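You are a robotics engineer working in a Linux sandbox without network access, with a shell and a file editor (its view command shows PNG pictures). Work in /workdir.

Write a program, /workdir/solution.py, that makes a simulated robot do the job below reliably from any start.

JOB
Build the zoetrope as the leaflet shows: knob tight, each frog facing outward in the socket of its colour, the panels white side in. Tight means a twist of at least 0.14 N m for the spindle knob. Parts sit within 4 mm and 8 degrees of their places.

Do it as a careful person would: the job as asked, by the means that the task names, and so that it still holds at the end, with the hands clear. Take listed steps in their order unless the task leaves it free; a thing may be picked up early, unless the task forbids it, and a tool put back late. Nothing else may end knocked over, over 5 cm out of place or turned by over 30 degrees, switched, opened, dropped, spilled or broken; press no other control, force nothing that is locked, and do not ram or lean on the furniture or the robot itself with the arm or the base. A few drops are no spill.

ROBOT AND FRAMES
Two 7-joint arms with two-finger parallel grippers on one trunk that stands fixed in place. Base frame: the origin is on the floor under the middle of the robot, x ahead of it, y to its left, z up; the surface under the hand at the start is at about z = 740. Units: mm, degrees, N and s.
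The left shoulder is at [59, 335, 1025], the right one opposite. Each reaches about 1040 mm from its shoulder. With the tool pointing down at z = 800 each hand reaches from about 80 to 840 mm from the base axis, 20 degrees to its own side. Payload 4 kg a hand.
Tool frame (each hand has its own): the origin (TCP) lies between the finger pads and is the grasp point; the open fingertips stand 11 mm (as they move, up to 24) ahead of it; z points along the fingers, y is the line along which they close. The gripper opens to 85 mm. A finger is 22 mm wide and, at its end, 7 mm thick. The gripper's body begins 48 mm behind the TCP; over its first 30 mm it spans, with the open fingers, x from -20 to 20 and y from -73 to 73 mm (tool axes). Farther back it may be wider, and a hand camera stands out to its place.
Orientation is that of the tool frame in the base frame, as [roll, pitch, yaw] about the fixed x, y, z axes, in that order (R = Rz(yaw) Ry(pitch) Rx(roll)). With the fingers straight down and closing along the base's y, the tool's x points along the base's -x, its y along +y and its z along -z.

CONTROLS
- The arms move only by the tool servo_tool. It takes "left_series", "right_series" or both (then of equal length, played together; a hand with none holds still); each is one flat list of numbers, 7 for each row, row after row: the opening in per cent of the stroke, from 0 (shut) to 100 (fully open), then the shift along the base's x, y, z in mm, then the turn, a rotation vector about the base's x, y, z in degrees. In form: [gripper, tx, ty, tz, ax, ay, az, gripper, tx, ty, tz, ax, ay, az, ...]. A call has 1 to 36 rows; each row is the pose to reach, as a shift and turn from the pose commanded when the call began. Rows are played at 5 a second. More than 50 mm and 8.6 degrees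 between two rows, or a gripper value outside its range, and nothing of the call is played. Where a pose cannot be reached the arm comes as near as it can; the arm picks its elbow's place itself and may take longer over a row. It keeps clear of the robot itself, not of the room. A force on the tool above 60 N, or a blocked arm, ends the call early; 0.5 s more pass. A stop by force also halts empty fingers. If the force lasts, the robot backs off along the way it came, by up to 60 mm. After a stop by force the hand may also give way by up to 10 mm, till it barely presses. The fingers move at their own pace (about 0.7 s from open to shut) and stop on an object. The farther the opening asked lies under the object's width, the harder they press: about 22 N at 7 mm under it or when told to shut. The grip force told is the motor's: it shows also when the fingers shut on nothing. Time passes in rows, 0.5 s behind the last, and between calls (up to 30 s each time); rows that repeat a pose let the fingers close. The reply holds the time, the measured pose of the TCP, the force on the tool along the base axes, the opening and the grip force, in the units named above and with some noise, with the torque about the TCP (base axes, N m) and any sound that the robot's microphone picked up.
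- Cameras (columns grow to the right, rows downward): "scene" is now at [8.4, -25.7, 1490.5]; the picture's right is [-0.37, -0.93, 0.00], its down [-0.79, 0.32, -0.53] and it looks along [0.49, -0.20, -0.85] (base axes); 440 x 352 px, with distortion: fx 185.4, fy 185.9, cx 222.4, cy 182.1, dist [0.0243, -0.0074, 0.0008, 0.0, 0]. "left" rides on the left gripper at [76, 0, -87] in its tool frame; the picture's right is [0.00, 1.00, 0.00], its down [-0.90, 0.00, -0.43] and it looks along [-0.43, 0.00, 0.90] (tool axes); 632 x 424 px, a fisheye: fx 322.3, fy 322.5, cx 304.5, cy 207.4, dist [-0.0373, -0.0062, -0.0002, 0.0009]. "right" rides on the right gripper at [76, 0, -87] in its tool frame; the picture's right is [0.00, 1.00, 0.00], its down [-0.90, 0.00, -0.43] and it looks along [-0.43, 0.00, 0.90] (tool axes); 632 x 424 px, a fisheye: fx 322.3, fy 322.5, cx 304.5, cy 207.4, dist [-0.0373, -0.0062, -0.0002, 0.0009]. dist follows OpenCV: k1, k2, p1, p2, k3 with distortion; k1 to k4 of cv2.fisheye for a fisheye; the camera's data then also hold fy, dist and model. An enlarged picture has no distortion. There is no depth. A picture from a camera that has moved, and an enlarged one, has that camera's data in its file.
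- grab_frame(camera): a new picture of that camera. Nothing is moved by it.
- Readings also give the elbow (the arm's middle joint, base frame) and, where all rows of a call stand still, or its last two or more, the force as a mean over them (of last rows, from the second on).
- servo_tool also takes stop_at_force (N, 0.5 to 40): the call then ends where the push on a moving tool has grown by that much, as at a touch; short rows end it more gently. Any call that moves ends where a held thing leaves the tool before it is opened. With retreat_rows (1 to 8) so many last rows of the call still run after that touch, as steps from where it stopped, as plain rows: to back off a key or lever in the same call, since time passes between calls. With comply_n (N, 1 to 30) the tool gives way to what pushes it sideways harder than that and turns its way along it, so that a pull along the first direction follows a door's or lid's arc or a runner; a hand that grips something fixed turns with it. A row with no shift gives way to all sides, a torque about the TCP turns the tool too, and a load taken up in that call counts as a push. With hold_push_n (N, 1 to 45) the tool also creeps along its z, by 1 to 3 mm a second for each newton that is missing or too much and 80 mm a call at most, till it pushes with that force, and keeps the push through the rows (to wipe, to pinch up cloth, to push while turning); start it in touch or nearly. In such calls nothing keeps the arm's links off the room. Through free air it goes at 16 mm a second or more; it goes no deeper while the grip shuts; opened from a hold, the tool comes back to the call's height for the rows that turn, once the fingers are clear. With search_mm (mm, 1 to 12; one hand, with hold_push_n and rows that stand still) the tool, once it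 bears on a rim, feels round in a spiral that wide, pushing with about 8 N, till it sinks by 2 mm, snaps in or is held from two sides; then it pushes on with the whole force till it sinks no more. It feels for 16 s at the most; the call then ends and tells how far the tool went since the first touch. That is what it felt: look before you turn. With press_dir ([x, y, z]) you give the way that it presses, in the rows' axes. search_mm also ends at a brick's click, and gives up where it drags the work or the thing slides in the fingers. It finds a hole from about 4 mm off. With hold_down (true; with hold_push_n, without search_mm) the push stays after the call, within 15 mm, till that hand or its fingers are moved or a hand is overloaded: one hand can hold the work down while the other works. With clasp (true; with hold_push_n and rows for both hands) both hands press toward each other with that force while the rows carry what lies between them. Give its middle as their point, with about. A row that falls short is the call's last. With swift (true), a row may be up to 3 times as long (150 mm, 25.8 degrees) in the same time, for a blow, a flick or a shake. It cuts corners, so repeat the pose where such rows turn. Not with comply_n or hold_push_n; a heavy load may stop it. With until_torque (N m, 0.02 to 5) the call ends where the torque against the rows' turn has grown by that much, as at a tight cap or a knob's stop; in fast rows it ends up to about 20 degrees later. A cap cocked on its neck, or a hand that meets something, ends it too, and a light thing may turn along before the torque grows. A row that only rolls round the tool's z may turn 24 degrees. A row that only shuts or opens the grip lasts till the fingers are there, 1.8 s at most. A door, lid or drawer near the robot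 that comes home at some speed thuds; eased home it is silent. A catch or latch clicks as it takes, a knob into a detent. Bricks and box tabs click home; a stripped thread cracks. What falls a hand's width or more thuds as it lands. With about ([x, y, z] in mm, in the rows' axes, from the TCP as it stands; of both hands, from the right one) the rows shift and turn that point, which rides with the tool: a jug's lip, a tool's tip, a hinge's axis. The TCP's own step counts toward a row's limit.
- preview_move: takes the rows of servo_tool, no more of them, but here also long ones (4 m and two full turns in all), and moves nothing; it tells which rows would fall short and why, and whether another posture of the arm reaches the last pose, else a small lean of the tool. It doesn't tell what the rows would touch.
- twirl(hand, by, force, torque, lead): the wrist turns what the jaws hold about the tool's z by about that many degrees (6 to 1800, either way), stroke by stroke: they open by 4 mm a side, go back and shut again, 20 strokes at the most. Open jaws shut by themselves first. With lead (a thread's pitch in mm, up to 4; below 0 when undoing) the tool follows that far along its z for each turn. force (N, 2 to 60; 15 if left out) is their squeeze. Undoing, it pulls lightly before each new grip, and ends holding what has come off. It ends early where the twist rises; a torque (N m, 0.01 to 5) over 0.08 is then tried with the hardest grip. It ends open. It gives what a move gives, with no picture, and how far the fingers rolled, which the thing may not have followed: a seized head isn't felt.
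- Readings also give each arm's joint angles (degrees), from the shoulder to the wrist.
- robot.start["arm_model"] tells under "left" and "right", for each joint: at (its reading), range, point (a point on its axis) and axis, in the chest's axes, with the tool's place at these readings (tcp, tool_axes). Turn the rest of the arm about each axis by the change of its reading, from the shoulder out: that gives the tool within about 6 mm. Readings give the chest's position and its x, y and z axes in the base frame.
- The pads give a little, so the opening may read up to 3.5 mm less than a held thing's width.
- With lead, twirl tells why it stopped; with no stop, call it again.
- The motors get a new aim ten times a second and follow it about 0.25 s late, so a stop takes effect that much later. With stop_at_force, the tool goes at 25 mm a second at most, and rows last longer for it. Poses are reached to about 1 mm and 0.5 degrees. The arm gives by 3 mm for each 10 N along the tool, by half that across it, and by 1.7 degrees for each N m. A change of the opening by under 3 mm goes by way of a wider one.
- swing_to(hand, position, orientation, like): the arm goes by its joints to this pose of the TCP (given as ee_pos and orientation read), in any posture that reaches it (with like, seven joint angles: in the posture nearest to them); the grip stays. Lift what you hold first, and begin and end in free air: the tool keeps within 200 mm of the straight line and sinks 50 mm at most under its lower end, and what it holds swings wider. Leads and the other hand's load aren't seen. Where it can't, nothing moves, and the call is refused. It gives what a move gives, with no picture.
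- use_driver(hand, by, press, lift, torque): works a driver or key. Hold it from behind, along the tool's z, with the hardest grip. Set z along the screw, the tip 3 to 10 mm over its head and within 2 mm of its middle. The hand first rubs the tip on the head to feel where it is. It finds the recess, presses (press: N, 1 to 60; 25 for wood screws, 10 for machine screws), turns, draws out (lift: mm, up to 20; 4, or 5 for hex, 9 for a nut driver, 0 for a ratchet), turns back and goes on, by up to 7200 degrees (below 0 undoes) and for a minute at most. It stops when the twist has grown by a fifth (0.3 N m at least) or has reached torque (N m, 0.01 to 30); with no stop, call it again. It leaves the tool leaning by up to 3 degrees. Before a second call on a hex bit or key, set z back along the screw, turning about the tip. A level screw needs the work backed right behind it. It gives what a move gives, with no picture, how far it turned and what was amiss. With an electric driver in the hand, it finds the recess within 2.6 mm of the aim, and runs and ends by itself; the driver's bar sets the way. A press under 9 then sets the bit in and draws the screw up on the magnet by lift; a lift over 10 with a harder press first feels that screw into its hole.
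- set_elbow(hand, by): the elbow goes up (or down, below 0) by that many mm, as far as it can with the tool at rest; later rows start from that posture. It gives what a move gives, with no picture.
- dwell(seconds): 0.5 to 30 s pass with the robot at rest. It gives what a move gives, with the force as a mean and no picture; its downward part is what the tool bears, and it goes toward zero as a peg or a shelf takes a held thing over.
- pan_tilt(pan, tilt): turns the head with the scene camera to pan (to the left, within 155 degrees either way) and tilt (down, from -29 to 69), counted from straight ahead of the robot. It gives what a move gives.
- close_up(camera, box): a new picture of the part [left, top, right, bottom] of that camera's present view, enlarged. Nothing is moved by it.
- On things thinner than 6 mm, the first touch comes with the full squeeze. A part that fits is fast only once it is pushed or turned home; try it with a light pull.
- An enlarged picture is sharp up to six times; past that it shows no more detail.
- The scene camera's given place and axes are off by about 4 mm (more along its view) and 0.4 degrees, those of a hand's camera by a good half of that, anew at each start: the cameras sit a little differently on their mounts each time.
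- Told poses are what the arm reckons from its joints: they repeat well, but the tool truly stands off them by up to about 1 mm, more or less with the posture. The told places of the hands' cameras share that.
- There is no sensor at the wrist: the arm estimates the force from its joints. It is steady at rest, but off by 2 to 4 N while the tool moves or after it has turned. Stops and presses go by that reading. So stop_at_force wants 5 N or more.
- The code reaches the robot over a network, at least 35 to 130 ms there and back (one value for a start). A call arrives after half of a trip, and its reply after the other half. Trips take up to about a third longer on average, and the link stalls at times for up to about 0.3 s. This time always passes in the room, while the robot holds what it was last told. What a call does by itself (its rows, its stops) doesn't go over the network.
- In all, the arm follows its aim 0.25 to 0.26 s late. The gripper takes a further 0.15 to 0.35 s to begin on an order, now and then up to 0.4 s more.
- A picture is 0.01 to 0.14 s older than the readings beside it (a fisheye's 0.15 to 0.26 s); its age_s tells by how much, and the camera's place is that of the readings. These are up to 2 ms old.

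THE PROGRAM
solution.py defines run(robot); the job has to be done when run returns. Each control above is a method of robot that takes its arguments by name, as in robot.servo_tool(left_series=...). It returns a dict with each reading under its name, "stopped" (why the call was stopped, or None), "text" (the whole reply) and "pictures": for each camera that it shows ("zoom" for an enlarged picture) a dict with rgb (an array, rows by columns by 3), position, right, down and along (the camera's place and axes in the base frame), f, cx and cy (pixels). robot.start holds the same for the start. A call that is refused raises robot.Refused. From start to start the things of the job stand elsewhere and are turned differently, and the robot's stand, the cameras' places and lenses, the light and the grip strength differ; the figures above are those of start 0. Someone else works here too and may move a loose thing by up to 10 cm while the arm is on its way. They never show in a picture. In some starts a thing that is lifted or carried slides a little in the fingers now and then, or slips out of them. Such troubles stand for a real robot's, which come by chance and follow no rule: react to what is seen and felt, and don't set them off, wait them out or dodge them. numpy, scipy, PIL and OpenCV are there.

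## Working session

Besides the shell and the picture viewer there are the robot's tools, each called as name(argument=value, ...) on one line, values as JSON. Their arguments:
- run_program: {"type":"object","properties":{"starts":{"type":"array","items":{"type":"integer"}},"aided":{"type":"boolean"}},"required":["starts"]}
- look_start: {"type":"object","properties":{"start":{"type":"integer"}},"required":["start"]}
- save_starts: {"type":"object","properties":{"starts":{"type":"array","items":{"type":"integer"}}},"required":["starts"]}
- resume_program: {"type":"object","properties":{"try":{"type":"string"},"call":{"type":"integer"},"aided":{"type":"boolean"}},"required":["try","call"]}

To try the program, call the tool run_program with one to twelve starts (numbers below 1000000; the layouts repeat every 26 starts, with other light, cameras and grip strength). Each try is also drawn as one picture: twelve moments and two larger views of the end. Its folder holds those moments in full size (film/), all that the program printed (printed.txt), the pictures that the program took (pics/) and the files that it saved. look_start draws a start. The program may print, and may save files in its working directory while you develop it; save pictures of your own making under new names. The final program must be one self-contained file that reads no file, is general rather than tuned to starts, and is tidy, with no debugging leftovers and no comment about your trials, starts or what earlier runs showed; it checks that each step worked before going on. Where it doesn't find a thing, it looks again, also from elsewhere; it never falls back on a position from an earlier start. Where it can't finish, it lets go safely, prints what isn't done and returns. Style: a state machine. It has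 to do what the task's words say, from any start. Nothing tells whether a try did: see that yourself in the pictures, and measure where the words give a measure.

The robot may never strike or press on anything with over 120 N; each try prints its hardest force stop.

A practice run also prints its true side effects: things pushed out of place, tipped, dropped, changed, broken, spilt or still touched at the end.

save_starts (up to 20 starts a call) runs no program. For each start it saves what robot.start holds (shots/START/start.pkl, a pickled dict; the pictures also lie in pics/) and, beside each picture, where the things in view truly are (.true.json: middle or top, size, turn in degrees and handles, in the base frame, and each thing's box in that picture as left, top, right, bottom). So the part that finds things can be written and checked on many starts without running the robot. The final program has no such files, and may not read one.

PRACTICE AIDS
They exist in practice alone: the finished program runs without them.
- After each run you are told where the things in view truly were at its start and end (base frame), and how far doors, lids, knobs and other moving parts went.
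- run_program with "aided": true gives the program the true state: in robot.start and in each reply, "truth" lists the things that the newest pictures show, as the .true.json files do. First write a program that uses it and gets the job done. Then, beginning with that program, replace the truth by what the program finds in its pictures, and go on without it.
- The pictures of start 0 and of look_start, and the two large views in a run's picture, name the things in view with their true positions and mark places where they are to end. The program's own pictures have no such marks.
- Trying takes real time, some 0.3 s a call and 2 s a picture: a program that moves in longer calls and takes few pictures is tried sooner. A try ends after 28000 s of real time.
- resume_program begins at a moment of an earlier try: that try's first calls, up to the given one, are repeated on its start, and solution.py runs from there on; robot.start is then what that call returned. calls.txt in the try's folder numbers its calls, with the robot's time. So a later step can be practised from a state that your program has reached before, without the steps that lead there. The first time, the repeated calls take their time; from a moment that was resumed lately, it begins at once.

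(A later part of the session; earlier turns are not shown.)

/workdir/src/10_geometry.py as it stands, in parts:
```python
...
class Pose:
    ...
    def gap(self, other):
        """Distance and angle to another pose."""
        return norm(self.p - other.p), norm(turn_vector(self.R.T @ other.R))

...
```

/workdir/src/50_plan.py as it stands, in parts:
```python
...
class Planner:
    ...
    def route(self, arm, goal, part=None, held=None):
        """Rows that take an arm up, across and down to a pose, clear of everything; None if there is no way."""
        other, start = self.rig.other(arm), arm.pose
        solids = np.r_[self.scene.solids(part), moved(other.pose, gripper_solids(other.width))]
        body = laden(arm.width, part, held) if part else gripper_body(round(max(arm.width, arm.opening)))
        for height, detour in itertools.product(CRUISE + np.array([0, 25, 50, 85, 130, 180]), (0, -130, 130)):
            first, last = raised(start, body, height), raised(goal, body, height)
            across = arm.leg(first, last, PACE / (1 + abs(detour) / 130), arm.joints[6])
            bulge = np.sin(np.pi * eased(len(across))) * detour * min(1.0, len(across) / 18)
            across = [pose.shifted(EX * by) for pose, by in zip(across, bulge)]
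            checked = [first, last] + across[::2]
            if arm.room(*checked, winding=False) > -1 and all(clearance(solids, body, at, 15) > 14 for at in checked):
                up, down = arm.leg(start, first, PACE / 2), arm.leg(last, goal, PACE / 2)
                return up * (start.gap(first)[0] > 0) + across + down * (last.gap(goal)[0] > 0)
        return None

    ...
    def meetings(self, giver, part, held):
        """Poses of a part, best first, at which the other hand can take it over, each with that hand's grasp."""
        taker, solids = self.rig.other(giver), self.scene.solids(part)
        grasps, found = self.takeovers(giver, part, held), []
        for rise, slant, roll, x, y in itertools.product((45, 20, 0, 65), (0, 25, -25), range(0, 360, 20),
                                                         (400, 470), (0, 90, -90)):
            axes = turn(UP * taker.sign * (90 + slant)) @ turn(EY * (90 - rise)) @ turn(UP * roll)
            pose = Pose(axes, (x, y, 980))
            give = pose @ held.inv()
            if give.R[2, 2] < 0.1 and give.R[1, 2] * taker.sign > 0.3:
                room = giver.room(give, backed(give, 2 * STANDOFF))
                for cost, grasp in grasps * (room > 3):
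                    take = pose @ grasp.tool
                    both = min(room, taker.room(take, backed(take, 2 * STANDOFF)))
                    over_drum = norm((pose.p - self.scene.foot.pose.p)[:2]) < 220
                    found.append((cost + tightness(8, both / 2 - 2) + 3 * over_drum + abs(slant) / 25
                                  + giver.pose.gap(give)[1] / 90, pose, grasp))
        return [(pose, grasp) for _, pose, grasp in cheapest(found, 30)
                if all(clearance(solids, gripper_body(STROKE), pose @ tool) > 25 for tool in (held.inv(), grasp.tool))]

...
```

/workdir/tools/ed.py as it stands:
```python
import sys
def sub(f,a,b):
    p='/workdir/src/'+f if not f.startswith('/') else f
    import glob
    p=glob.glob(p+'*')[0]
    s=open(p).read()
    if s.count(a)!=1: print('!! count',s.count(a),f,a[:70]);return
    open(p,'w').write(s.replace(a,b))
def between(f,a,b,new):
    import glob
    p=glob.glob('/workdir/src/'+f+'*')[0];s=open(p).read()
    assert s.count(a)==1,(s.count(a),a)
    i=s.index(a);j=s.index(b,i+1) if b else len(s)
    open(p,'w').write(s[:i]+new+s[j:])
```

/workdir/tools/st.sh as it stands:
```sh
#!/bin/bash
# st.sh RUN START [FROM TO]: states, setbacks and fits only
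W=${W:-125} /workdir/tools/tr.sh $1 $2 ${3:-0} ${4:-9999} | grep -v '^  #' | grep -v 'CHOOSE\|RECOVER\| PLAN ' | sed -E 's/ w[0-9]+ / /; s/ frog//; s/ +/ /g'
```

```bash
cd /workdir/tools && python3 - <<'E'
from ed import *
sub('50',"for cost, grasp in grasps * (room > 3):","for cost, grasp in grasps if room > 3 else ():")
sub('50',"return up * (start.gap(first)[0] > 0) + across + down * (last.gap(goal)[0] > 0)","return up * int(start.gap(first)[0] > 0) + across + down * int(last.gap(goal)[0] > 0)")
E
grep -n "def gap" -A4 ../src/10_geometry.py; ./st.sh 20 16 | head -90; cat debug.py
```

```text
75:    def gap(self, other):
76-        """Distance and angle to another pose."""
77-        return norm(self.p - other.p), norm(turn_vector(self.R.T @ other.R))
78-
79-    @property
== 0 PREPARE right t0 
 mount_error m0.97 [-1.7 -0.7 2.3] y-0.1 t0.3
 mount_error m0.99 [-1.2 -0.5 2.0] y0.2 t0.2
 mount_error m0.95 [2.2 0.8 -1.4] y0.0 t0.3
 mount_error m0.99 [1.9 0.7 -1.6] y0.1 t0.2
== 1 SURVEY right t23.5 
 find_fixture m0.95 [604.2 -230.4 740.0] y2.1 t0.0
 find_fixture m0.85 [338.8 -237.5 740.0] y0.0 t0.0
 find_fixture m0.51 [407.2 155.9 740.0] y0.6 t0.0
 find_fixture m0.45 [330.4 -236.0 740.0] y-0.0 t0.0
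 find_fixture m0.73 [394.6 -570.6 740.0] y-1.0 t0.0
== 3 LOCATE platter right t66.3 [358.5 -652.7 751.0] y-157.5 t0.0 m0.00 
== 5 PICK platter right t83.6 [355.6 -657.4 752.1] y-157.9 t0.5 m0.81 c1.5 stNone spin0.0
 refit m0.85 d[-0.2 -0.2 1. ] r[ 0.1 -0.2 0. ] tip [-0.3 -0.2 1. ]
== 6 CARRY platter right t100.4 [355.6 -657.1 751.2] y-157.9 t0.3 m0.81 
 refit m0.90 d[-0.1 1. 0.4] r[-0.1 -0.1 -0.1] tip [-0.1 1. 0.4]
 refit m0.91 d[-0.1 -0.2 -0.5] r[ 0. -0.1 0. ] tip [-0.1 -0.2 -0.5]
== 7 INSERT platter right t109.0 [330.3 -235.8 837.3] y-158.0 t0.4 m0.81 c0.2 stNone spin0.0
 refit m0.92 d[-0.1 -0.2 0.1] r[ 0. 0. -0.] tip [-0.1 -0.2 0.1]
== 8 RELEASE platter right t116.8 [330.3 -235.3 772.3] y-158.0 t0.1 m0.81 
 refit m0.89 d[ 0.1 -0.4 0.8] r[-0.1 -0. -0. ] tip [ 0.1 -0.4 0.8]
== 10 LOCATE knob right t121.2 [483.5 -382.9 772.0] y0.0 t177.0 m0.81 
== 12 PICK knob right t124.7 [485.8 -387.6 739.5] y-0.0 t0.0 m0.55 c0.6 stNone spin0.0
 refit m0.51 d[ 2.1 -0.4 0. ] r[ 0. -0. -0.] tip [ 2.1 -0.4 0. ]
== 13 CARRY knob right t140.2 [484.5 -389.2 739.5] y0.0 t0.0 m0.55 
 platter [330.6 -235.2 772.0] y-158.0 t0.0 d [0.1 0.1 0.2] -0.0
 refit m0.41 d[ 0. 0.4 -1.3] r[ 0.1 -6.1 0. ] tip [-1.7 0.3 -1.4]
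 platter [330.3 -235.5 772.1] y-158.1 t0.0 d [-0.2 -0.3 0.1] -0.0
 refit m0.49 d[-0.1 0.2 0.1] r[ 0. -2.2 -0. ] tip [-0.7 0.2 0.1]
== 14 INSERT knob right t149.7 [329.5 -234.2 835.6] y85.9 t2.2 m0.55 c0.0 stNone spin0.0
 refit m0.54 d[ 0.1 0.1 -2.3] r[ 0. -0. 0.] tip [ 0.1 0.1 -2.3]
== 15 TIGHTEN knob right t152.8 [330.3 -235.6 825.3] y93.5 t0.3 m0.55 
 refit m0.00 d[-0. 0. 0.] r[0. 0. 0.] tip [0. 0. 0.]
!! tighten: the knob is no longer on the spindle
== 18 LOCATE knob right t181.8 [330.3 -235.5 824.6] y93.5 t0.0 m0.55 
 platter [330.2 -235.7 772.2] y-158.0 t0.0 d [-0.1 -0.2 0.1] 0.1
!! locate: the knob is not where it was
== 20 SEARCH knob right t194.6 None m0.00 
== 22 LOCATE knob left t239.3 [573.8 221.3 756.8] y31.9 t93.5 m0.47 
!! locate: the knob is not where it was
== 25 LOCATE knob left t247.8 [573.5 221.9 792.7] y29.0 t92.3 m0.38 
!! plan: there is no way to take the knob
== 29 LOCATE knob left t256.9 [573.3 221.7 787.3] y32.4 t91.6 m0.44 
== 31 PICK knob left t259.9 [568.4 199.1 793.5] y119.8 t94.2 m0.44 c67.4 stNone spin0.0
 refit m0.39 d[ 0.7 -0.3 -0. ] r[-0. 0. -0.2] tip [ 0.7 -0.3 -0. ]
== 32 SET_ASIDE knob left t279.4 [569.1 198.6 793.5] y120.1 t94.2 m0.44 
!! set_aside: the left arm fell short by 12 mm and 1 degrees
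== 34 SET_ASIDE knob left t289.1 [569.2 198.8 813.2] y120.2 t94.1 m0.44 
!! set_aside: the left arm fell short by 11 mm and 1 degrees
== 36 SET_ASIDE knob left t296.3 [393.5 -53.0 864.8] y120.2 t93.9 m0.44 
!! set_aside: the left arm fell short by 11 mm and 1 degrees
== 38 SET_ASIDE knob left t303.4 [394.4 -52.5 864.7] y120.3 t93.2 m0.44 
!! set_aside: the left arm fell short by 10 mm and 1 degrees
== 40 SET_ASIDE knob left t310.3 [393.3 -54.0 865.1] y120.3 t93.4 m0.44 
!! set_aside: the left arm fell short by 10 mm and 1 degrees
== 42 SET_ASIDE knob left t317.4 [393.0 -52.8 865.0] y120.3 t93.0 m0.44 
!! set_aside: the left arm fell short by 9 mm and 1 degrees
== 44 SET_ASIDE knob left t324.5 [392.5 -53.1 864.5] y120.2 t93.0 m0.44 
!! set_aside: the left arm fell short by 8 mm and 1 degrees
== 46 FINISH knob left t328.6 [393.3 -52.4 865.2] y120.3 t93.0 m0.44 
!! Not done: knob, red, orange frog, yellow frog, green frog, teal frog, blue frog, purple frog, pink frog, panel 1, pan

# ---- development-only tracing, left out of the final build
import time as _time, pickle as _pickle, os as _os, traceback as _tb, builtins as _bi
np.set_printoptions(precision=1,suppress=True,linewidth=200)
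_LOG=None;MISREADINGS=()
def _log(*a):
    if _LOG: _bi.print(*a,file=_LOG,flush=True)
    else: _bi.print(*a)
def print(*a): _log('!!',*a)
def _pp(p): return 'None' if p is None else '[%.1f %.1f %.1f] y%.1f t%.1f'%(*p.p,p.yaw,p.tilt)
class _Trace:
    def __init__(s,robot):
        s._r=robot;s.start=dict(robot.start);s.Refused=robot.Refused;s.n=0;s.t0=_time.time();s.rec=[];s.t=0
        if 'arm_model' not in s.start: s.start['arm_model']=_ARM
        s.start.setdefault('pictures',{});s.start.pop('truth',None)
        s.rec.append(('start',{},s.strip(s.start)))
    def strip(s,r): return {**r,'pictures':{c:{k:v for k,v in p.items() if k!='rgb'} for c,p in r.get('pictures',{}).items()}}
    def __getattr__(s,name):
        f=getattr(s._r,name)
        def g(**k):
            s.n+=1
            try: r=f(**k)
            except s.Refused as e:
                s.rec.append((name,k,str(e)));_log(f"  #{s.n} {name} REFUSED {e}");raise
            x=s.strip(r)
            if name not in('close_up','grab_frame'): x.pop('truth',None)
            s.rec.append((name,k,x));r.pop('truth',None);s.t=r.get('time',s.t)
            if name in('close_up','grab_frame'): _log(f"  #{s.n} pic {k.get('camera')}");return r
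            if name=='dwell': return r
            if name=='preview_move':
                if 'short' in r['text']: _log(f"  #{s.n} preview {r['text'][:200]}")
                return r
            h=k.get('hand') or ('left' if 'left_series' in k else 'right')
            ex={a:(b[:90] if isinstance(b,str) else b) for a,b in r.items() if not a.startswith(('left_','right_','chest','head','stopped in')) and 'joints allow' not in a and a not in('text','truth','pictures','time') and b is not None}
            op={a:b for a,b in k.items() if not a.endswith('series') and a not in('hand','position','like','orientation','press_dir')}
            _log(f"  #{s.n} t{r['time']} {name[:5]} {h[0]} {r[h+'_ee_pos']} {r[h+'_orientation']} F{r[h+'_contact_force']} T{r[h+'_torque'][2]} w{r[h+'_grip_width']} q{[int(v) for v in r[h+'_joint angles']]} {op or ''} {ex or ''}".replace(', ',','))
            return r
        return g
def _spy(name):
    f=globals()[name]
    def g(*a,**k):
        r=f(*a,**k)
        if name=='refit':
            pose,fr=a[1:3];axes=fr.R;_log('    refit m%.2f d%s r%s'%(r.merit,((r.pose@pose.inv())(fr.p)-fr.p)@axes,turn_vector(r.pose.R@pose.R.T)@axes),'tip',(r.pose.p-pose.p)@axes)
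        else: _log('    %s m%.2f %s'%(name,r.merit,_pp(r.pose)))
        return r
    globals()[name]=g
for _n in('refit','mount_error','find_fixture'): _spy(_n)
def _P(p): return None if p is None else (p.R.tolist(),p.p.tolist())
def _U(p): return None if p is None else Pose(*p)
def _snap(b):
    plain=lambda o:{k:(v.item() if isinstance(v,np.generic) else v) for k,v in vars(o).items() if isinstance(v,(int,float,bool,np.generic,type(None))) and k not in('pose','part','held')}
    return dict(things={t.name:(_P(t.pose),plain(t)) for t in b.scene.things},me=plain(b),part=b.part and b.part.name,arm=b.arm.side,held=_P(b.held),
      plans=[(float(p.cost),p.arm.side,(_P(p.grasp.tool),)+tuple(float(v) for v in p.grasp[1:]),p.station,float(p.spin),p.way.name) for p in b.plans[:12]],
      cams={c.name:_P(c.error) for c in [b.rig.head]+[a.camera for a in b.arms]},open={a.side:float(a.opening) for a in b.arms})
def _restore(b,s):
    for t in b.scene.things:
        p,d=s['things'][t.name];t.pose=_U(p);vars(t).update(d)
        if t.name==s['part']: b.part=t
    vars(b).update(s['me']);b.arm=b.rig.arms[s['arm']];b.held=_U(s['held'])
    b.plans=[Plan(c,b.rig.arms[a],Grasp(_U(g[0]),*(g[1:]+(4.5,))[:4]),Way[d] if isinstance(d,str) else Way.DIRECT,st,sp) for c,a,g,st,sp,d in s['plans']]
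    for c in [b.rig.head]+[a.camera for a in b.arms]: c.error=_U(s['cams'][c.name])
    for a in b.arms: a.opening=s['open'][a.side]
class _Builder(Builder):
    snaps=[];events=[];stop=None
    def step(b,state):
        tr=b.rig.robot;b.snaps.append((state.name,tr.n,_snap(b)))
        _log(f"== {len(b.snaps)-1} {state.name} {b.part.name if b.part else ''} {b.arm.side} t{tr.t} w{_time.time()-tr.t0:.0f}",_pp(b.part.pose)+' m%.2f'%b.part.merit if b.part else '',
             'c%.1f st%s spin%s'%(b.plans[0].cost,b.plans[0].station,b.plans[0].spin) if b.plans and state.name in('PICK','SPIN','INSERT') else '')
        if b.stop and b.stop(state): return State.DONE
        try: n=super().step(state)
        except Exception: _log(_tb.format_exc());b.events.append('CRASH '+state.name);return State.DONE
        if n is State.RECOVER: b.events.append(state.name[:4].lower()+':'+(b.part.name.replace(' frog','').replace('anel ','') if b.part else ''))
        if tr.t>_TMAX: b.events.append('TIMEOUT');return State.DONE
        return n
    def look_at_platter(b,arm):
        o=b.scene.platter.pose;super().look_at_platter(arm);n=b.scene.platter.pose;_log('    platter',_pp(n),'d',n.p-o.p,'%.1f'%wrap(n.yaw-o.yaw))
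    def twist(b,arm):
        r=super().twist(arm);_log('    twist %.2f grip %s'%(r,max(x[2].get(arm.side+'_finger_force',0) for x in b.rig.robot.rec[-30:] if isinstance(x[2],dict))));return r
_TMAX=2400;_RESUME=None;_STOP=None
def run(robot):
    global _LOG
    _LOG=open('trace.txt','w');tr=_Trace(robot);b=_Builder(tr)
    if _STOP: b.stop=lambda st:_STOP(b,st)
    try:
        if _RESUME:
            _restore(b,_RESUME[2]);st=State[_RESUME[0]]
            while st is not State.DONE: st=b.step(st)
        else: b.run()
    finally: _pickle.dump(dict(rec=tr.rec,snaps=b.snaps,events=b.events),open('rec.pkl','wb'))
    _bi.print(sum(p.fitted for p in b.scene.parts),'fitted',' '.join(b.events)[:300])
_ARM={'left': {'at': [-7.93, 28.61, -38.62, 84.0, 18.15, 73.77, 147.64], 'range': [[-175.0, 175.0], [-126.0, 126.0], [-175.0, 175.0], [2.0, 145.0], [-175.0, 175.0], [-117.0, 117.0], [-175.0, 175.0]], 'point': [[60.0, 330.0, -128.4], [59.3, 335.3, 0.0], [158.2, 355.5, 184.7], [255.2, 364.0, 371.3], [421.4, 251.5, 314.8], [507.2, 196.9, 285.1], [507.0, 196.9, 117.6]], 'axis': [[0.0, 0.0, -1.0], [-0.138, 0.9904, 0.0], [0.4743, 0.0661, 0.8779], [0.4349, 0.8494, -0.2989], [0.8108, -0.5138, -0.2804], [0.5353, 0.8447, 0.0001], [-0.0007, 0.0006, -1.0]], 'slides': [False, False, False, False, False, False, False], 'tcp': [506.9, 197.0, -24.4], 'tool_axes': [[-1.0, 0.0, 0.0007], [0.0, 1.0, 0.0006], [-0.0007, 0.0006, -1.0]]}, 'right': {'at': [-25.84, 32.58, -65.46, 83.33, 29.63, 82.77, 140.15], 'range': [[-175.0, 175.0], [-126.0, 126.0], [-175.0, 175.0], [2.0, 145.0], [-175.0, 175.0], [-117.0, 117.0], [-175.0, 175.0]], 'point': [[60.0, -330.0, -128.4], [57.7, -334.8, 0.0], [156.9, -390.0, 177.3], [255.6, -434.8, 357.7], [411.3, -298.1, 334.9], [492.1, -230.7, 321.7], [492.2, -230.5, 154.2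]], 'axis': [[0.0, 0.0, 1.0], [0.4358, 0.9, 0.0], [-0.4847, 0.2347, -0.8426], [-0.5088, 0.7079, 0.4899], [-0.7629, -0.6344, 0.1243], [-0.6395, 0.7688, -0.0009], [-0.0018, -0.0004, 1.0]], 'slides': [False, False, False, False, False, False, False], 'tcp': [492.5, -230.5, 12.2], 'tool_axes': [[-1.0, 0.0017, -0.0018], [0.0017, 1.0, 0.0004], [0.0018, 0.0004, -1.0]]}}
```

```bash
cd /workdir && cat src/20_robot.py; cat tools/lib.py
```

```text
# --------------------------------------------------------------------------
# The robot: arms, grippers and cameras
# --------------------------------------------------------------------------

SIDES = ("left", "right")
STROKE = 85.0
PACE = 36.0
LENS = np.array([76.0, 0.0, -87.0])


class Setback(Exception):
    """A step did not work; the state machine looks again and repeats it."""


class NoWay(Setback):
    """An arm cannot get to where it is wanted; it has not moved."""


def fingers_down(yaw, pitch=0.0):
    """Tool axes with the camera side at this heading; pitch lowers the camera side."""
    return turn(UP * yaw) @ np.diag([1.0, -1.0, -1.0]) @ turn(-EY * pitch)


def backed(tool, distance):
    """A tool pose drawn back along the fingers."""
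    return tool.shifted(-distance * tool.R[:, 2])


def tip_ahead(width):
    """How far the fingertips stand ahead of the TCP at this opening."""
    return np.sqrt(57.15 ** 2 - (width / 2 - 5) ** 2) - 32.4


def eased(count):
    """Fractions of a move for so many rows, gentle at both ends."""
    t = np.arange(1, count + 1) / count
    return t if count < 4 else t - 0.35 * np.sin(2 * np.pi * t) / (2 * np.pi)


class Camera:
    """One of the three cameras, with the correction found for its mount."""

    WIDEST = np.array([1.5, 1.0])

    def __init__(self, rig, name):
        self.rig, self.name = rig, name
        self.error = Pose()
        self.lens = View(rig.robot.start["pictures"][name]) if name in rig.robot.start["pictures"] else self.frame()

    def frame(self):
        self.lens = View(self.rig.robot.grab_frame(camera=self.name)["pictures"][self.name], self.error)
        return self.lens

    def zoom(self, points):
        """A close-up that shows these points, blind where the gripper is."""
        arm, lens = self.rig.arms.get(self.name), self.lens
        if arm:
            lens.told = arm.pose @ arm.mount
        lens.pose = lens.told @ self.error
        ahead = lens.pose.inv()(points)
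        flat = np.clip(ahead[:, :2] / np.maximum(ahead[:, 2:], 1.0), -self.WIDEST, self.WIDEST)
        corners = np.sort(lens.project(lens.pose(block(*zip(flat.min(0), flat.max(0)), [1]))), 0)
        box = np.r_[np.clip(corners[1] - 2, 0, lens.size - 20), np.clip(corners[2] + 2, 20, lens.size)]
        box[2:] = np.maximum(box[2:], box[:2] + 20)
        reply = self.rig.robot.close_up(camera=self.name, box=[int(round(b)) for b in box])
        view = View(reply["pictures"]["zoom"], self.error)
        return view.without(arm.clouds) if arm else view


class Arm:
    """One arm: its readings, its reach and its moves."""

    def __init__(self, rig, side):
        self.rig, self.side = rig, side
        self.sign = 1.0 if side == "left" else -1.0
        model = rig.robot.start["arm_model"][side]
        joints = np.array(model["point"])
        self.shoulder = np.r_[joints[0, :2], joints[1, 2]] + rig.reading["chest position"]
        self.upper, self.fore = norm(joints[3] - joints[1]), norm(joints[5] - joints[3])
        self.hand = norm(model["tcp"] - joints[5])
        self.park = Pose(fingers_down(45 * self.sign), (270, 550 * self.sign, 1110))
        self.opening = min(STROKE, self.width)
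        self.camera = Camera(rig, side)
        self.mount = self.pose.inv() @ self.camera.lens.told

    def _read(self, name):
        return np.array(self.rig.reading[f"{self.side}_{name}"], float)

    @property
    def pose(self):
        axes = Rotation.from_euler("xyz", self._read("orientation"), degrees=True).as_matrix()
        return Pose(axes, self._read("ee_pos"))

    @property
    def width(self):
        return float(self._read("grip_width"))

    @property
    def joints(self):
        return self._read("joint angles")

    @property
    def clouds(self):
        """The convex pieces of the gripper, without its camera."""
        return [self.pose(block(*(np.linspace(*span, 5) for span in box[:3]))) for box in jaw_boxes(self.width)]

    def steady_torque(self, count):
        """The torque about the vertical, as the mean of so many readings."""
        return np.mean([self.rig.call("dwell", seconds=0.5)[f"{self.side}_torque"][2] for _ in range(count)])

    # Kinematics, with the elbow straight up and the links' small sideways offsets left out.

    def posture(self, pose):
        """The joint angles for a pose, and how much farther the arm could stretch."""
        wrist = pose.p - self.hand * pose.R[:, 2] - self.shoulder
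        upper, fore = self.upper, self.fore
        bend = np.arccos(np.clip((wrist @ wrist - upper ** 2 - fore ** 2) / (2 * upper * fore), -1, 1))
        lean = angle_between(UP, wrist) - heading([upper + fore * np.cos(bend), fore * np.sin(bend)])
        hand = (turn(UP * heading(wrist)) @ turn(EY * (lean + np.degrees(bend)))).T @ pose.R
        joints = [-self.sign * heading(wrist), lean, 0.0, np.degrees(bend), self.sign * heading(hand[:, 2]),
                  angle_between(UP, hand[:, 2]), -self.sign * heading(hand[2])]
        return np.array(joints), upper + fore - norm(wrist)

    def room(self, *poses, winding=True):
        """How far, in about degrees, the arm stays from its limits at these poses; below 0 they are out of reach."""
        rooms = []
        for pose in poses:
            q, stretch = self.posture(pose)
            rooms += [120 - abs(q[1]), 142 - q[3], (150 - abs(q[4])) / 2, 113 - q[5], q[5] - 12, (stretch - 4) / 2]
            if winding:
                rooms.append((168 - abs(q[6])) / 2)
        return min(rooms)

    def leg(self, start, end, pace=PACE, wrist=None):
        """The rows of a straight move. Given the last joint's angle, it turns the way that keeps it in range."""
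        lean = angle_between(start.R[:, 2], end.R[:, 2]) * unit(np.cross(start.R[:, 2], end.R[:, 2]))
        roll = turn_vector((turn(lean) @ start.R).T @ end.R)[2]

        def at(t):
            return Pose(turn(lean * t) @ start.R @ turn(UP * roll * t), start.p + t * (end.p - start.p))

        if wrist is not None:
            for t in np.linspace(0, 1, 9):
                wrist += wrap(self.posture(at(t))[0][6] - wrist)
            if abs(wrist) > 180:
                roll -= 360 * np.sign(wrist) * self.sign
        count = int(np.ceil(max(norm(end.p - start.p) / pace, np.hypot(norm(lean), roll) / 6.2, 1)))
        return [at(t) for t in eased(count)]

    # Moves.

    def _series(self, rows, origin):
        series, last = [], np.zeros(3)
        for pose in rows:
            short = turn_vector(pose.R @ origin.R.T)
            last = min(short, short - 360 * unit(short), key=lambda vector: norm(vector - last))
            series += [100 * self.opening / STROKE, *(pose.p - origin.p), *last]
        return {f"{self.side}_series": [float(value) for value in series]}

    def way_home(self):
        """Rows that lead up, over everything on the table, to the parking place."""
        x, y, z = self.pose.p
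        high = Pose(self.pose.R, (min(x, 430.0), y, max(z, 1080.0)))
        return self.leg(self.pose, high) + self.leg(high, self.park, wrist=self.joints[6])

    def can_follow(self, rows, onward):
        """Asks the robot whether it can go through these rows from where it is, and on through some more poses."""
        some = [rows[int(k)] for k in np.linspace(0, len(rows) - 1, min(len(rows), 24))] + onward
        try:
            reply = self.rig.robot.preview_move(**self._series(some, self.pose))
        except self.rig.robot.Refused:
            return False
        return "fall short" not in reply["text"]

    def play(self, rows, origin=None, **options):
        """One servo call through these rows; origin is the pose taken as commanded now."""
        return self.rig.call("servo_tool", **self._series(rows, origin or self.pose), **options)

    def follow(self, rows, again=True):
        """Goes through free air and comes to rest at the last row."""
        origin, waiting = self.pose, rows + rows[-1:]
        while waiting:
            batch = list(itertools.takewhile(lambda pose: origin.gap(pose)[1] < 165, waiting[:36]))
            stopped = self.play(batch, origin)["stopped"]
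            if stopped:
                raise Setback(f"the {self.side} arm {stopped}")
            origin, waiting = batch[-1], waiting[len(batch):]
        distance, angle = self.pose.gap(origin)
        if distance > 2.5 or angle > 1.5:
            if not again:
                raise Setback(f"the {self.side} arm fell short by {distance:.0f} mm and {angle:.0f} degrees")
            self.follow(self.leg(self.pose, origin), again=False)

    def move(self, target, pace=PACE):
        self.follow(self.leg(self.pose, target, pace))

    def feel(self, target, force, step=2.0):
        """Goes straight toward a pose until it touches something; tells whether it did."""
        return bool(self.play(self.leg(self.pose, target, step)[:36], stop_at_force=force)["stopped"])

    def grip(self, opening):
        self.opening = min(opening, STROKE)
        self.play([self.pose] * 4)

    def swing(self, target):
        """Goes by the joints to a pose, and into the posture that the kinematics above describe."""
        self.rig.call("swing_to", hand=self.side, position=target.p.tolist(), like=self.posture(target)[0].tolist(),
                      orientation=Rotation.from_matrix(target.R).as_euler("xyz", degrees=True).tolist())

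    @property
    def drift(self):
        """How far the shoulder or the wrist has slipped toward its mirrored posture."""
        return 180.0 if self.joints[5] < 0 else abs(self.joints[0] - self.posture(self.pose)[0][0])

    @property
    def parked(self):
        return self.pose.gap(self.park)[0] < 10


class Rig:
    """The robot with its latest readings."""

    def __init__(self, robot):
        self.robot = robot
        self.reading = dict(robot.start)
        self.arms = {}
        for side in SIDES:
            self.arms[side] = Arm(self, side)
        self.head = Camera(self, "scene")

    def call(self, control, **arguments):
        reply = getattr(self.robot, control)(**arguments)
        self.reading.update(reply)
        return reply

    def other(self, arm):
        return self.arms["left" if arm.side == "right" else "right"]
import glob,json,sys,os,pickle,time
for _f in sorted(glob.glob('/workdir/src/*.py')): exec(compile(open(_f).read(),_f,'exec'))
from PIL import Image
np.set_printoptions(precision=2,suppress=True,linewidth=170)
def loadpic(f):
    d=json.load(open(f[:-4]+'.json'));d['rgb']=np.array(Image.open(f).convert('RGB'));return d
def rundir(n): return glob.glob('/workdir/runs/%03d_*'%n)[0]
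def zooms(n): return sorted(glob.glob(rundir(n)+'/pics/*zoom.png'),key=lambda f:int(os.path.basename(f).split('_')[0]))
def draw(view,pts,im=None,col=(0,255,0),r=1):
    im=view.rgb.copy() if im is None else im
    for u in view.project(np.asarray(pts).reshape(-1,3)):
        if np.abs(u).max()<5000: cv2.circle(im,tuple(int(v) for v in np.round(u*16)),int(16*r),col,-1,cv2.LINE_AA,4)
    return im
def sheet(out,ims,cols=3,scale=1.0,labels=None):
    ims=[cv2.resize(i if i.ndim==3 else np.dstack([i]*3),None,fx=scale,fy=scale,interpolation=cv2.INTER_AREA if scale<1 else cv2.INTER_CUBIC) for i in ims]
    h=max(i.shape[0] for i in ims);w=max(i.shape[1] for i in ims);cols=min(cols,len(ims))
    W=np.zeros((h*((len(ims)+cols-1)//cols),w*cols,3),np.uint8)
    for k,i in enumerate(ims):
        W[h*(k//cols):h*(k//cols)+i.shape[0],w*(k%cols):w*(k%cols)+i.shape[1]]=i
        cv2.putText(W,str(labels[k] if labels else k),(w*(k%cols)+3,h*(k//cols)+13),0,0.45,(255,255,0),1,cv2.LINE_AA)
    Image.fromarray(W).save('/workdir/pics/'+out+'.png')
def dataset(n=14):
    for d in sorted(glob.glob('/workdir/runs/%03d_*'%n)):
        Z=sorted(glob.glob(d+'/pics/*zoom.png'));D=pickle.load(open(d+'/data.pkl','rb'));D['dir']=d;D['start']=int(d.split('start')[1]);D['Z']=Z
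        D['view']=lambda i,D=D:View(loadpic(D['Z'][i]),Pose(*D['cal'][D['log'][i][1]][:2]) if D['log'][i][1]!='scene' else Pose())
        yield D
HT={43:0,53:1,65:2,75:3,79:4,72:5,60:6,48:7}
```

```bash
cd /workdir/tools && python3 replay.py 20 16 10 12 13 29 | cut -c1-200; sed -n 85,460p ../src/10_geometry.py
```

```text
10 LOCATE -> State.PLAN [485.8 -387.6 739.5] y-0.0 t0.0
    refit m0.51 d[ 2.1 -0.4  0. ] r[ 0. -0. -0.] tip [ 2.1 -0.4  0. ]
12 PICK -> State.CARRY [484.5 -389.2 739.5] y0.0 t0.0
    refit m0.41 d[ 0.   0.4 -1.3] r[ 0.1 -6.1  0. ] tip [-1.7  0.3 -1.4]
    refit m0.49 d[-0.1  0.2  0.1] r[ 0.  -2.2 -0. ] tip [-0.7  0.2  0.1]
13 CARRY -> State.INSERT [329.5 -234.2 835.6] y85.9 t2.2
29 LOCATE -> State.PLAN [568.4 199.1 793.5] y119.8 t94.2
        return angle_between(self.R[:, 2], UP)


def told_camera(picture):
    axes = np.stack([picture["right"], picture["down"], picture["along"]], 1)
    return Pose(Rotation.from_matrix(axes).as_matrix(), picture["position"])


class View:
    """A picture together with the camera that took it."""

    def __init__(self, picture, mount_error=Pose()):
        self.rgb = np.ascontiguousarray(picture["rgb"][..., :3], np.uint8)
        self.told = told_camera(picture)
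        self.pose = self.told @ mount_error
        self.focal = np.array([picture["f"], picture.get("fy", picture["f"])], float)
        self.centre = np.array([picture["cx"], picture["cy"]], float)
        self.model = picture.get("model")
        self.dist = np.asarray(picture.get("dist", np.zeros(5)), float)
        self.size = np.array(self.rgb.shape[1::-1])
        self.smooth = cv2.GaussianBlur(self.rgb.astype(np.float32), (0, 0), 0.8)
        self.blind = None

    @property
    def grid(self):
        return np.stack(np.meshgrid(*map(np.arange, self.size)), -1)

    def tints(self):
        """For each pixel, the logarithms of red over green and of blue over green."""
        logs = np.log(self.smooth + 8)
        return logs[..., ::2] - logs[..., 1:2]

    def _spread(self, angle):
        """Distance from the picture's centre, over f, of a ray at this angle."""
        k = self.dist
        if self.model == "fisheye":
            a2 = angle * angle
            return angle * (1 + a2 * (k[0] + a2 * (k[1] + a2 * (k[2] + a2 * k[3]))))
        r = np.tan(np.minimum(angle, 1.1 if self.model else 1.55))
        return r * (1 + r * r * (k[0] + r * r * k[1]))

    def project(self, points):
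        q = (np.asarray(points, float) - self.pose.p) @ self.pose.R
        side = np.hypot(q[..., 0], q[..., 1]) + 1e-9
        scale = self._spread(np.arctan2(side, q[..., 2])) / side
        return q[..., :2] * scale[..., None] * self.focal + self.centre

    def rays(self, pixels):
        q = (np.asarray(pixels, float) - self.centre) / self.focal
        r = np.hypot(q[..., 0], q[..., 1]) + 1e-9
        if self.model:
            table = np.linspace(0, 1.4 if self.model == "fisheye" else 1.1, 600)
            angle = np.interp(r, self._spread(table), table)
        else:
            angle = np.arctan(r)
        local = np.concatenate([q * (np.sin(angle) / r)[..., None], np.cos(angle)[..., None]], -1)
        return local @ self.pose.R.T

    def on_level(self, pixels, z):
        """Where the rays of these pixels meet the level plane at height z."""
        rays = self.rays(pixels)
        return self.pose.p + rays * ((z - self.pose.p[2]) / rays[..., 2])[..., None]

    def scale(self, point):
        """Pixels per mm near a point."""
        side = unit(np.cross(np.asarray(point) - self.pose.p, self.pose.R[:, 1]))
        return norm(self.project(point + side) - self.project(point))

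    def shows(self, pixels, margin=3):
        inside = np.all((pixels >= margin) & (pixels <= self.size - 1 - margin), -1)
        return inside if self.blind is None else inside & (self.sample(pixels, self.blind) == 0)

    def sample(self, pixels, image=None):
        image = self.smooth if image is None else image
        pixels = np.asarray(pixels, np.float32)
        count = pixels[..., 0].size
        padded = np.zeros((count // 1000 + 1, 1000, 2), np.float32)
        padded.reshape(-1, 2)[:count] = pixels.reshape(-1, 2)
        values = cv2.remap(image, padded, None, cv2.INTER_LINEAR, borderMode=cv2.BORDER_REPLICATE)
        return values.reshape((-1,) + image.shape[2:])[:count].reshape(pixels.shape[:-1] + image.shape[2:])

    def showing(self, mask):
        """The same camera with a mask for its picture."""
        twin = copy.copy(self)
        twin.smooth = cv2.GaussianBlur(np.dstack([mask, mask]).astype(np.float32) * 100, (0, 0), 1.0)
        return twin

    def without(self, clouds):
        """The same view, blind where these convex bodies, given in the base frame, cover it."""
        twin = copy.copy(self)
        twin.blind = np.zeros(self.rgb.shape[:2], np.uint8) if self.blind is None else self.blind.copy()
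        for cloud in clouds:
            ahead = cloud[(cloud - self.pose.p) @ self.pose.R[:, 2] > 10]
            if len(ahead) > 2:
                Outline(ahead, Pose(), self).fill(twin.blind)
        twin.blind = cv2.dilate(twin.blind, np.ones((5, 5), np.uint8))
        return twin

    def around(self, point, radius, scale):
        """The part of the picture around a point, with so many pixels per mm there."""
        along = unit(point - self.pose.p)
        right = unit(np.cross(self.pose.R[:, 1], along))
        size = int(2 * radius * scale)
        part = redrawn([self], right, along, scale * norm(point - self.pose.p), [size / 2] * 2, [size] * 2)
        if self.blind is not None:
            part.blind = self.sample(self.project(self.pose.p + part.rays(part.grid)), self.blind)
        return part


def redrawn(views, right, along, focal, centre, size):
    """Views taken from one place, joined into the picture of another camera there."""
    picture = dict(rgb=np.zeros((size[1], size[0], 3), np.uint8), position=views[0].pose.p, right=right,
                   down=np.cross(along, right), along=along, f=focal, cx=centre[0], cy=centre[1])
    blank = View(picture)
    rays, inmost = blank.rays(blank.grid), np.zeros(size[::-1])
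    for view in views:
        corners = view.rays(view.size * np.array([(0, 0), (0, 1), (1, 0), (1, 1)]))
        near = np.nonzero(rays @ view.pose.R[:, 2] > (corners @ view.pose.R[:, 2]).min())
        pixels = view.project(view.pose.p + rays[near])
        depth = np.minimum(pixels, view.size - 1 - pixels).min(-1)
        better = depth > inmost[near]
        where = near[0][better], near[1][better]
        picture["rgb"][where], inmost[where] = view.sample(pixels[better], view.rgb), depth[better]
    return View(picture)


def meeting_point(views, pixels):
    """The point nearest to one ray from each view."""
    across = [np.eye(3) - np.outer(ray, ray) for ray in (view.rays(at) for view, at in zip(views, pixels))]
    return np.linalg.solve(sum(across) + 1e-9 * np.eye(3), sum(a @ view.pose.p for a, view in zip(across, views)))


def segment(a, b, count, trim=0.12):
    """Points along a line and their tangents, as an array of n by 2 by 3."""
    a, b = np.asarray(a, float), np.asarray(b, float)
    points = a + np.linspace(trim, 1 - trim, count)[:, None] * (b - a)
    return np.stack([points, np.broadcast_to(unit(b - a), points.shape)], 1)


def rectangle(half_x, half_y, z, count_x, count_y):
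    corners = [(half_x, -half_y, z), (half_x, half_y, z), (-half_x, half_y, z), (-half_x, -half_y, z)]
    return np.concatenate([segment(corners[i], corners[(i + 1) % 4], count_x if i % 2 else count_y)
                           for i in range(4)])


def arc(radius, z, count, middle=0.0, span=360.0):
    a = np.radians(middle + span * ((np.arange(count) + 0.5) / count - 0.5))
    points = np.stack([radius * np.cos(a), radius * np.sin(a), np.full(count, float(z))], 1)
    return np.stack([points, np.stack([-np.sin(a), np.cos(a), 0 * a], 1)], 1)


def placed(pose, edges):
    return np.stack([pose(edges[:, 0]), edges[:, 1] @ pose.R.T], 1)


def globe(count):
    """So many directions, evenly spread."""
    k = np.arange(count) + 0.5
    z, a = 1 - 2 * k / count, k * np.pi * (3 - np.sqrt(5))
    return np.stack([np.sqrt(1 - z * z) * np.cos(a), np.sqrt(1 - z * z) * np.sin(a), z], 1)


def ball(centre, radius):
    return np.add(centre, radius * globe(80))


def lump(centre, radii, count, power=2.0):
    """Points on an ellipsoid; a higher power makes it more like a box."""
    directions = globe(count)
    return np.add(centre, np.multiply(radii, directions / np.linalg.norm(directions, power, 1, keepdims=True)))


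def block(xs, ys, zs):
    return np.array(list(itertools.product(xs, ys, zs)), float)


class Outline:
    """The outline in a view of a convex body, given as points in its own frame."""

    def __init__(self, cloud, pose, view):
        pixels = view.project(pose(cloud))
        corners = cv2.convexHull(pixels.astype(np.float32), returnPoints=False)[:, 0]
        self.pixels, self.points = pixels[corners], cloud[corners]

    def covers(self, pixels, margin=0.0):
        along = unit(np.roll(self.pixels, -1, 0) - self.pixels)
        offset = pixels[:, None] - self.pixels
        return (along[:, 0] * offset[..., 1] - along[:, 1] * offset[..., 0]).min(1) > -margin

    def edges(self, spacing):
        """Edges along the outline, so many pixels apart."""
        lengths = np.linalg.norm(np.roll(self.pixels, -1, 0) - self.pixels, axis=1)
        marks = np.r_[0, np.cumsum(lengths)]
        part, side = np.modf(np.interp(np.arange(spacing / 2, marks[-1], spacing), marks, np.arange(len(marks))))
        side = side.astype(int)
        steps = (np.roll(self.points, -1, 0) - self.points)[side]
        return np.stack([self.points[side] + part[:, None] * steps, unit(steps)], 1)

    def fill(self, image, value=1):
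        return cv2.fillConvexPoly(image, np.round(self.pixels * 16).astype(np.int32), value, shift=4)


def silhouette(clouds, pose, view, spacing, screens=()):
    """Edges, so many mm apart, around the joint outline of convex pieces, but not across the screens."""
    outlines = [Outline(cloud, pose, view) for cloud in [*clouds, *screens]]
    scale = view.scale(pose(clouds[0][0]))
    found = []
    for outline in outlines[:len(clouds)]:
        edges = outline.edges(spacing * scale)
        pixels = view.project(pose(edges[:, 0]))
        hidden = np.zeros(len(edges), bool)
        for other in outlines:
            if other is not outline:
                hidden |= other.covers(pixels, 0.4 * scale)
        found.append(edges[~hidden])
    return np.concatenate(found)


def find_edges(view, edges, reach, floor=2.5):
    """Looks across each model edge, up to reach pixels, for a step in colour.

    Returns the pixels found, the edges' normals and which edges were found.
    """
    at = view.project(edges[:, 0])
    along = unit(view.project(edges[:, 0] + 0.2 * edges[:, 1]) - at)
    normal = along[:, ::-1] * [1, -1]
    steps = np.arange(-np.ceil(reach) - 1.5, np.ceil(reach) + 1.75, 0.5)
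    lanes = np.array([-2.0, -1.0, 0.0, 1.0, 2.0])
    grid = (at[:, None, None] + steps[None, :, None, None] * normal[:, None, None]
            + lanes[None, None, :, None] * along[:, None, None])
    profile = view.sample(grid).mean(2)
    slope = np.linalg.norm(profile[:, 2:] - profile[:, :-2], axis=2)
    inner, offsets = slope[:, 1:-1], steps[2:-2]
    peaks = (inner >= slope[:, :-2]) & (inner >= slope[:, 2:]) & (inner > floor)
    merit = peaks * np.sqrt(inner) * np.exp(-0.7 * (offsets / reach) ** 2)
    rows, best = np.arange(len(at)), merit.argmax(1)
    before, peak, after = (slope[rows, best + i] for i in range(3))
    shift = offsets[best] + np.clip(0.25 * (after - before) / (2 * peak - before - after + 1e-6), -0.5, 0.5)
    found = (merit[rows, best] > 0) & view.shows(at, 3 + reach)
    return at + shift[:, None] * normal, normal, found


def solve(residuals, start, rounds=4, soft=None, prior=None):
    """Gauss-Newton fit. Residuals past soft count less; prior holds values near zero."""
    x = np.array(start, float)
    stiffness = np.zeros(len(x)) if prior is None else np.asarray(prior, float) ** 2
    for _ in range(rounds):
        r = residuals(x)
        J = np.stack([(residuals(x + 0.02 * e) - r) / 0.02 for e in np.eye(len(x))], 1)
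        weight = np.ones(len(r)) if soft is None else 1 / (1 + (r / soft) ** 2) ** 1.5
        normal = J.T @ (J * weight[:, None]) + np.diag(stiffness + 1e-6)
        step = np.linalg.solve(normal, -J.T @ (r * weight) - stiffness * x)
        x += step
        if np.abs(step).max() < 0.003:
            break
    return x


def fit_edges(views, model, start, reaches, prior=None):
    """Fits the values x of model(x, view), a set of edges, to the views.

    reaches are the search widths in mm, from coarse to fine. Returns the
    values and the share of the model's edges that lie on edges in the views.
    """
    x = np.array(start, float)
    share = 0.0
    for reach in reaches:
        matches, shown = [], 0
        for view in views:
            edges = model(x, view)
            scale = view.scale(edges[:, 0].mean(0))
            matches.append((view, scale) + find_edges(view, edges, max(2.0, reach * scale)))
            shown += view.shows(view.project(edges[:, 0]), 3 + reach * scale).sum()

        def residuals(values):
            return np.concatenate([
                ((view.project(model(values, view)[ok, 0]) - pixels[ok]) * normal[ok]).sum(1) / scale
                for view, scale, pixels, normal, ok in matches])

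        if sum(match[4].sum() for match in matches) < 2 * len(x) + 2:
            return x, 0.0
        grain = 0.7 / min(match[1] for match in matches)
        x = solve(residuals, x, 4, max(grain, reach * 0.4), prior)
        share = float((np.abs(residuals(x)) < max(0.3, grain)).sum() / max(shown, 1))
    return x, share


Fit = namedtuple("Fit", "pose merit")

ROUND = (0, 0, 30, 30, 30, 30)
LEVEL = (0, 0, 30, 30, 30, 0)
STANDING = (0, 0, 0.1, 30, 30, 0)
STIFF = (0.3, 0.3, 0.3, 0.1, 0.1, 0.1)
FREE = (0.02,) * 6


def fit_pose(views, edges, pose, reaches, prior=FREE, frame=None):
    """Refines the pose of a rigid thing. edges(pose, view) gives its edges in its own frame.

    prior tells how firmly it is held along and about the axes of frame, else of its own.
    """
    frame = frame or pose
    inside = frame.inv() @ pose
    step, share = np.zeros(6), 0.0
    for reach in reaches:
        own = {view: placed(inside, edges(frame.nudged(step) @ inside, view)) for view in views}
        seen = [view for view in views if len(own[view])]
        if not seen:
            return Fit(pose, 0.0)
        step, share = fit_edges(seen, lambda x, view: placed(frame.nudged(x), own[view]), step, [reach], prior)
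    return Fit(frame.nudged(step) @ inside, share)


def hunt(view, lines, xs, ys, yaws, z):
    """The upright pose, of those on a grid, at which these edges run best along edges in the view."""
    logs = cv2.GaussianBlur(np.log(view.smooth + 30), (0, 0), 1.0)
    slopes = cv2.Sobel(logs, -1, 1, 0) + 1j * cv2.Sobel(logs, -1, 0, 1)
    field = -(slopes ** 2).sum(2) / ((abs(slopes) ** 2).sum(2) + 0.08)
    field = cv2.GaussianBlur(np.dstack([field.real, field.imag]).astype(np.float32), (0, 0), 2.0)
    places = block(xs, ys, [z])
    best = []
    for yaw in yaws:
        edges = placed(Pose.upright((0, 0, 0), yaw), lines)
        at = view.project(places[:, None] + edges[:, 0])
        along = unit(view.project(places[:, None] + edges.sum(1)) - at) @ [1, 1j]
        merit = (view.sample(at, field) @ [1, -1j] * along ** 2 * view.shows(at)).real.mean(1)
        best.append((merit.max(), yaw, places[merit.argmax()]))
    _, yaw, place = max(best)
    return Pose.upright(place, yaw)


def solid(xs, ys, zs, rounding=0.0, frame=Pose()):
    """A box with rounded upright edges, as one row: axes, middle, half sizes, rounding."""
    spans = np.array([xs, ys, zs], float)
    return np.r_[frame.R.ravel(), frame(spans.mean(1)), np.ptp(spans, axis=1) / 2, rounding][None]


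def post(radius, low, high):
    return solid((-radius, radius), (-radius, radius), (low, high), radius)


def moved(pose, solids):
    axes = pose.R @ solids[:, :9].reshape(-1, 3, 3)
    return np.c_[axes.reshape(-1, 9), pose(solids[:, 9:12]), solids[:, 12:]]


def distances(solids, points):
    """How far each point is from each solid; below 0 it is inside."""
    local = (points[None] - solids[:, None, 9:12]) @ solids[:, :9].reshape(-1, 3, 3)
    rounding = solids[:, None, 15]
    x, y, z = np.moveaxis(np.abs(local) - solids[:, None, 12:15], -1, 0)

    def corner(a, b):
        return np.hypot(np.maximum(a, 0), np.maximum(b, 0)) + np.minimum(np.maximum(a, b), 0)

    return corner(corner(x + rounding, y + rounding) - rounding, z)


def balls(xs, ys, zs, radius):
    """Balls that fill a box, as rows of centre and radius."""
    def spread(low, high):
        slack = max(0.0, (high - low) / 2 - radius)
        return (low + high) / 2 + np.linspace(-slack, slack, 1 + int(np.ceil(slack / (0.85 * radius) - 0.05)))

    centres = block(spread(*xs), spread(*ys), spread(*zs))
    return np.c_[centres, np.full(len(centres), radius)]


def clearance(solids, body, pose, enough=40.0):
    """The narrowest gap between solids and a body of balls at this pose, up to enough."""
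    centres = pose(body[:, :3])
    middle = (centres.min(0) + centres.max(0)) / 2
    span = (np.linalg.norm(centres - middle, axis=1) + body[:, 3]).max()
    near = solids[distances(solids, middle[None])[:, 0] < span + enough]
    return float((distances(near, centres) - body[:, 3]).min(initial=enough))
```

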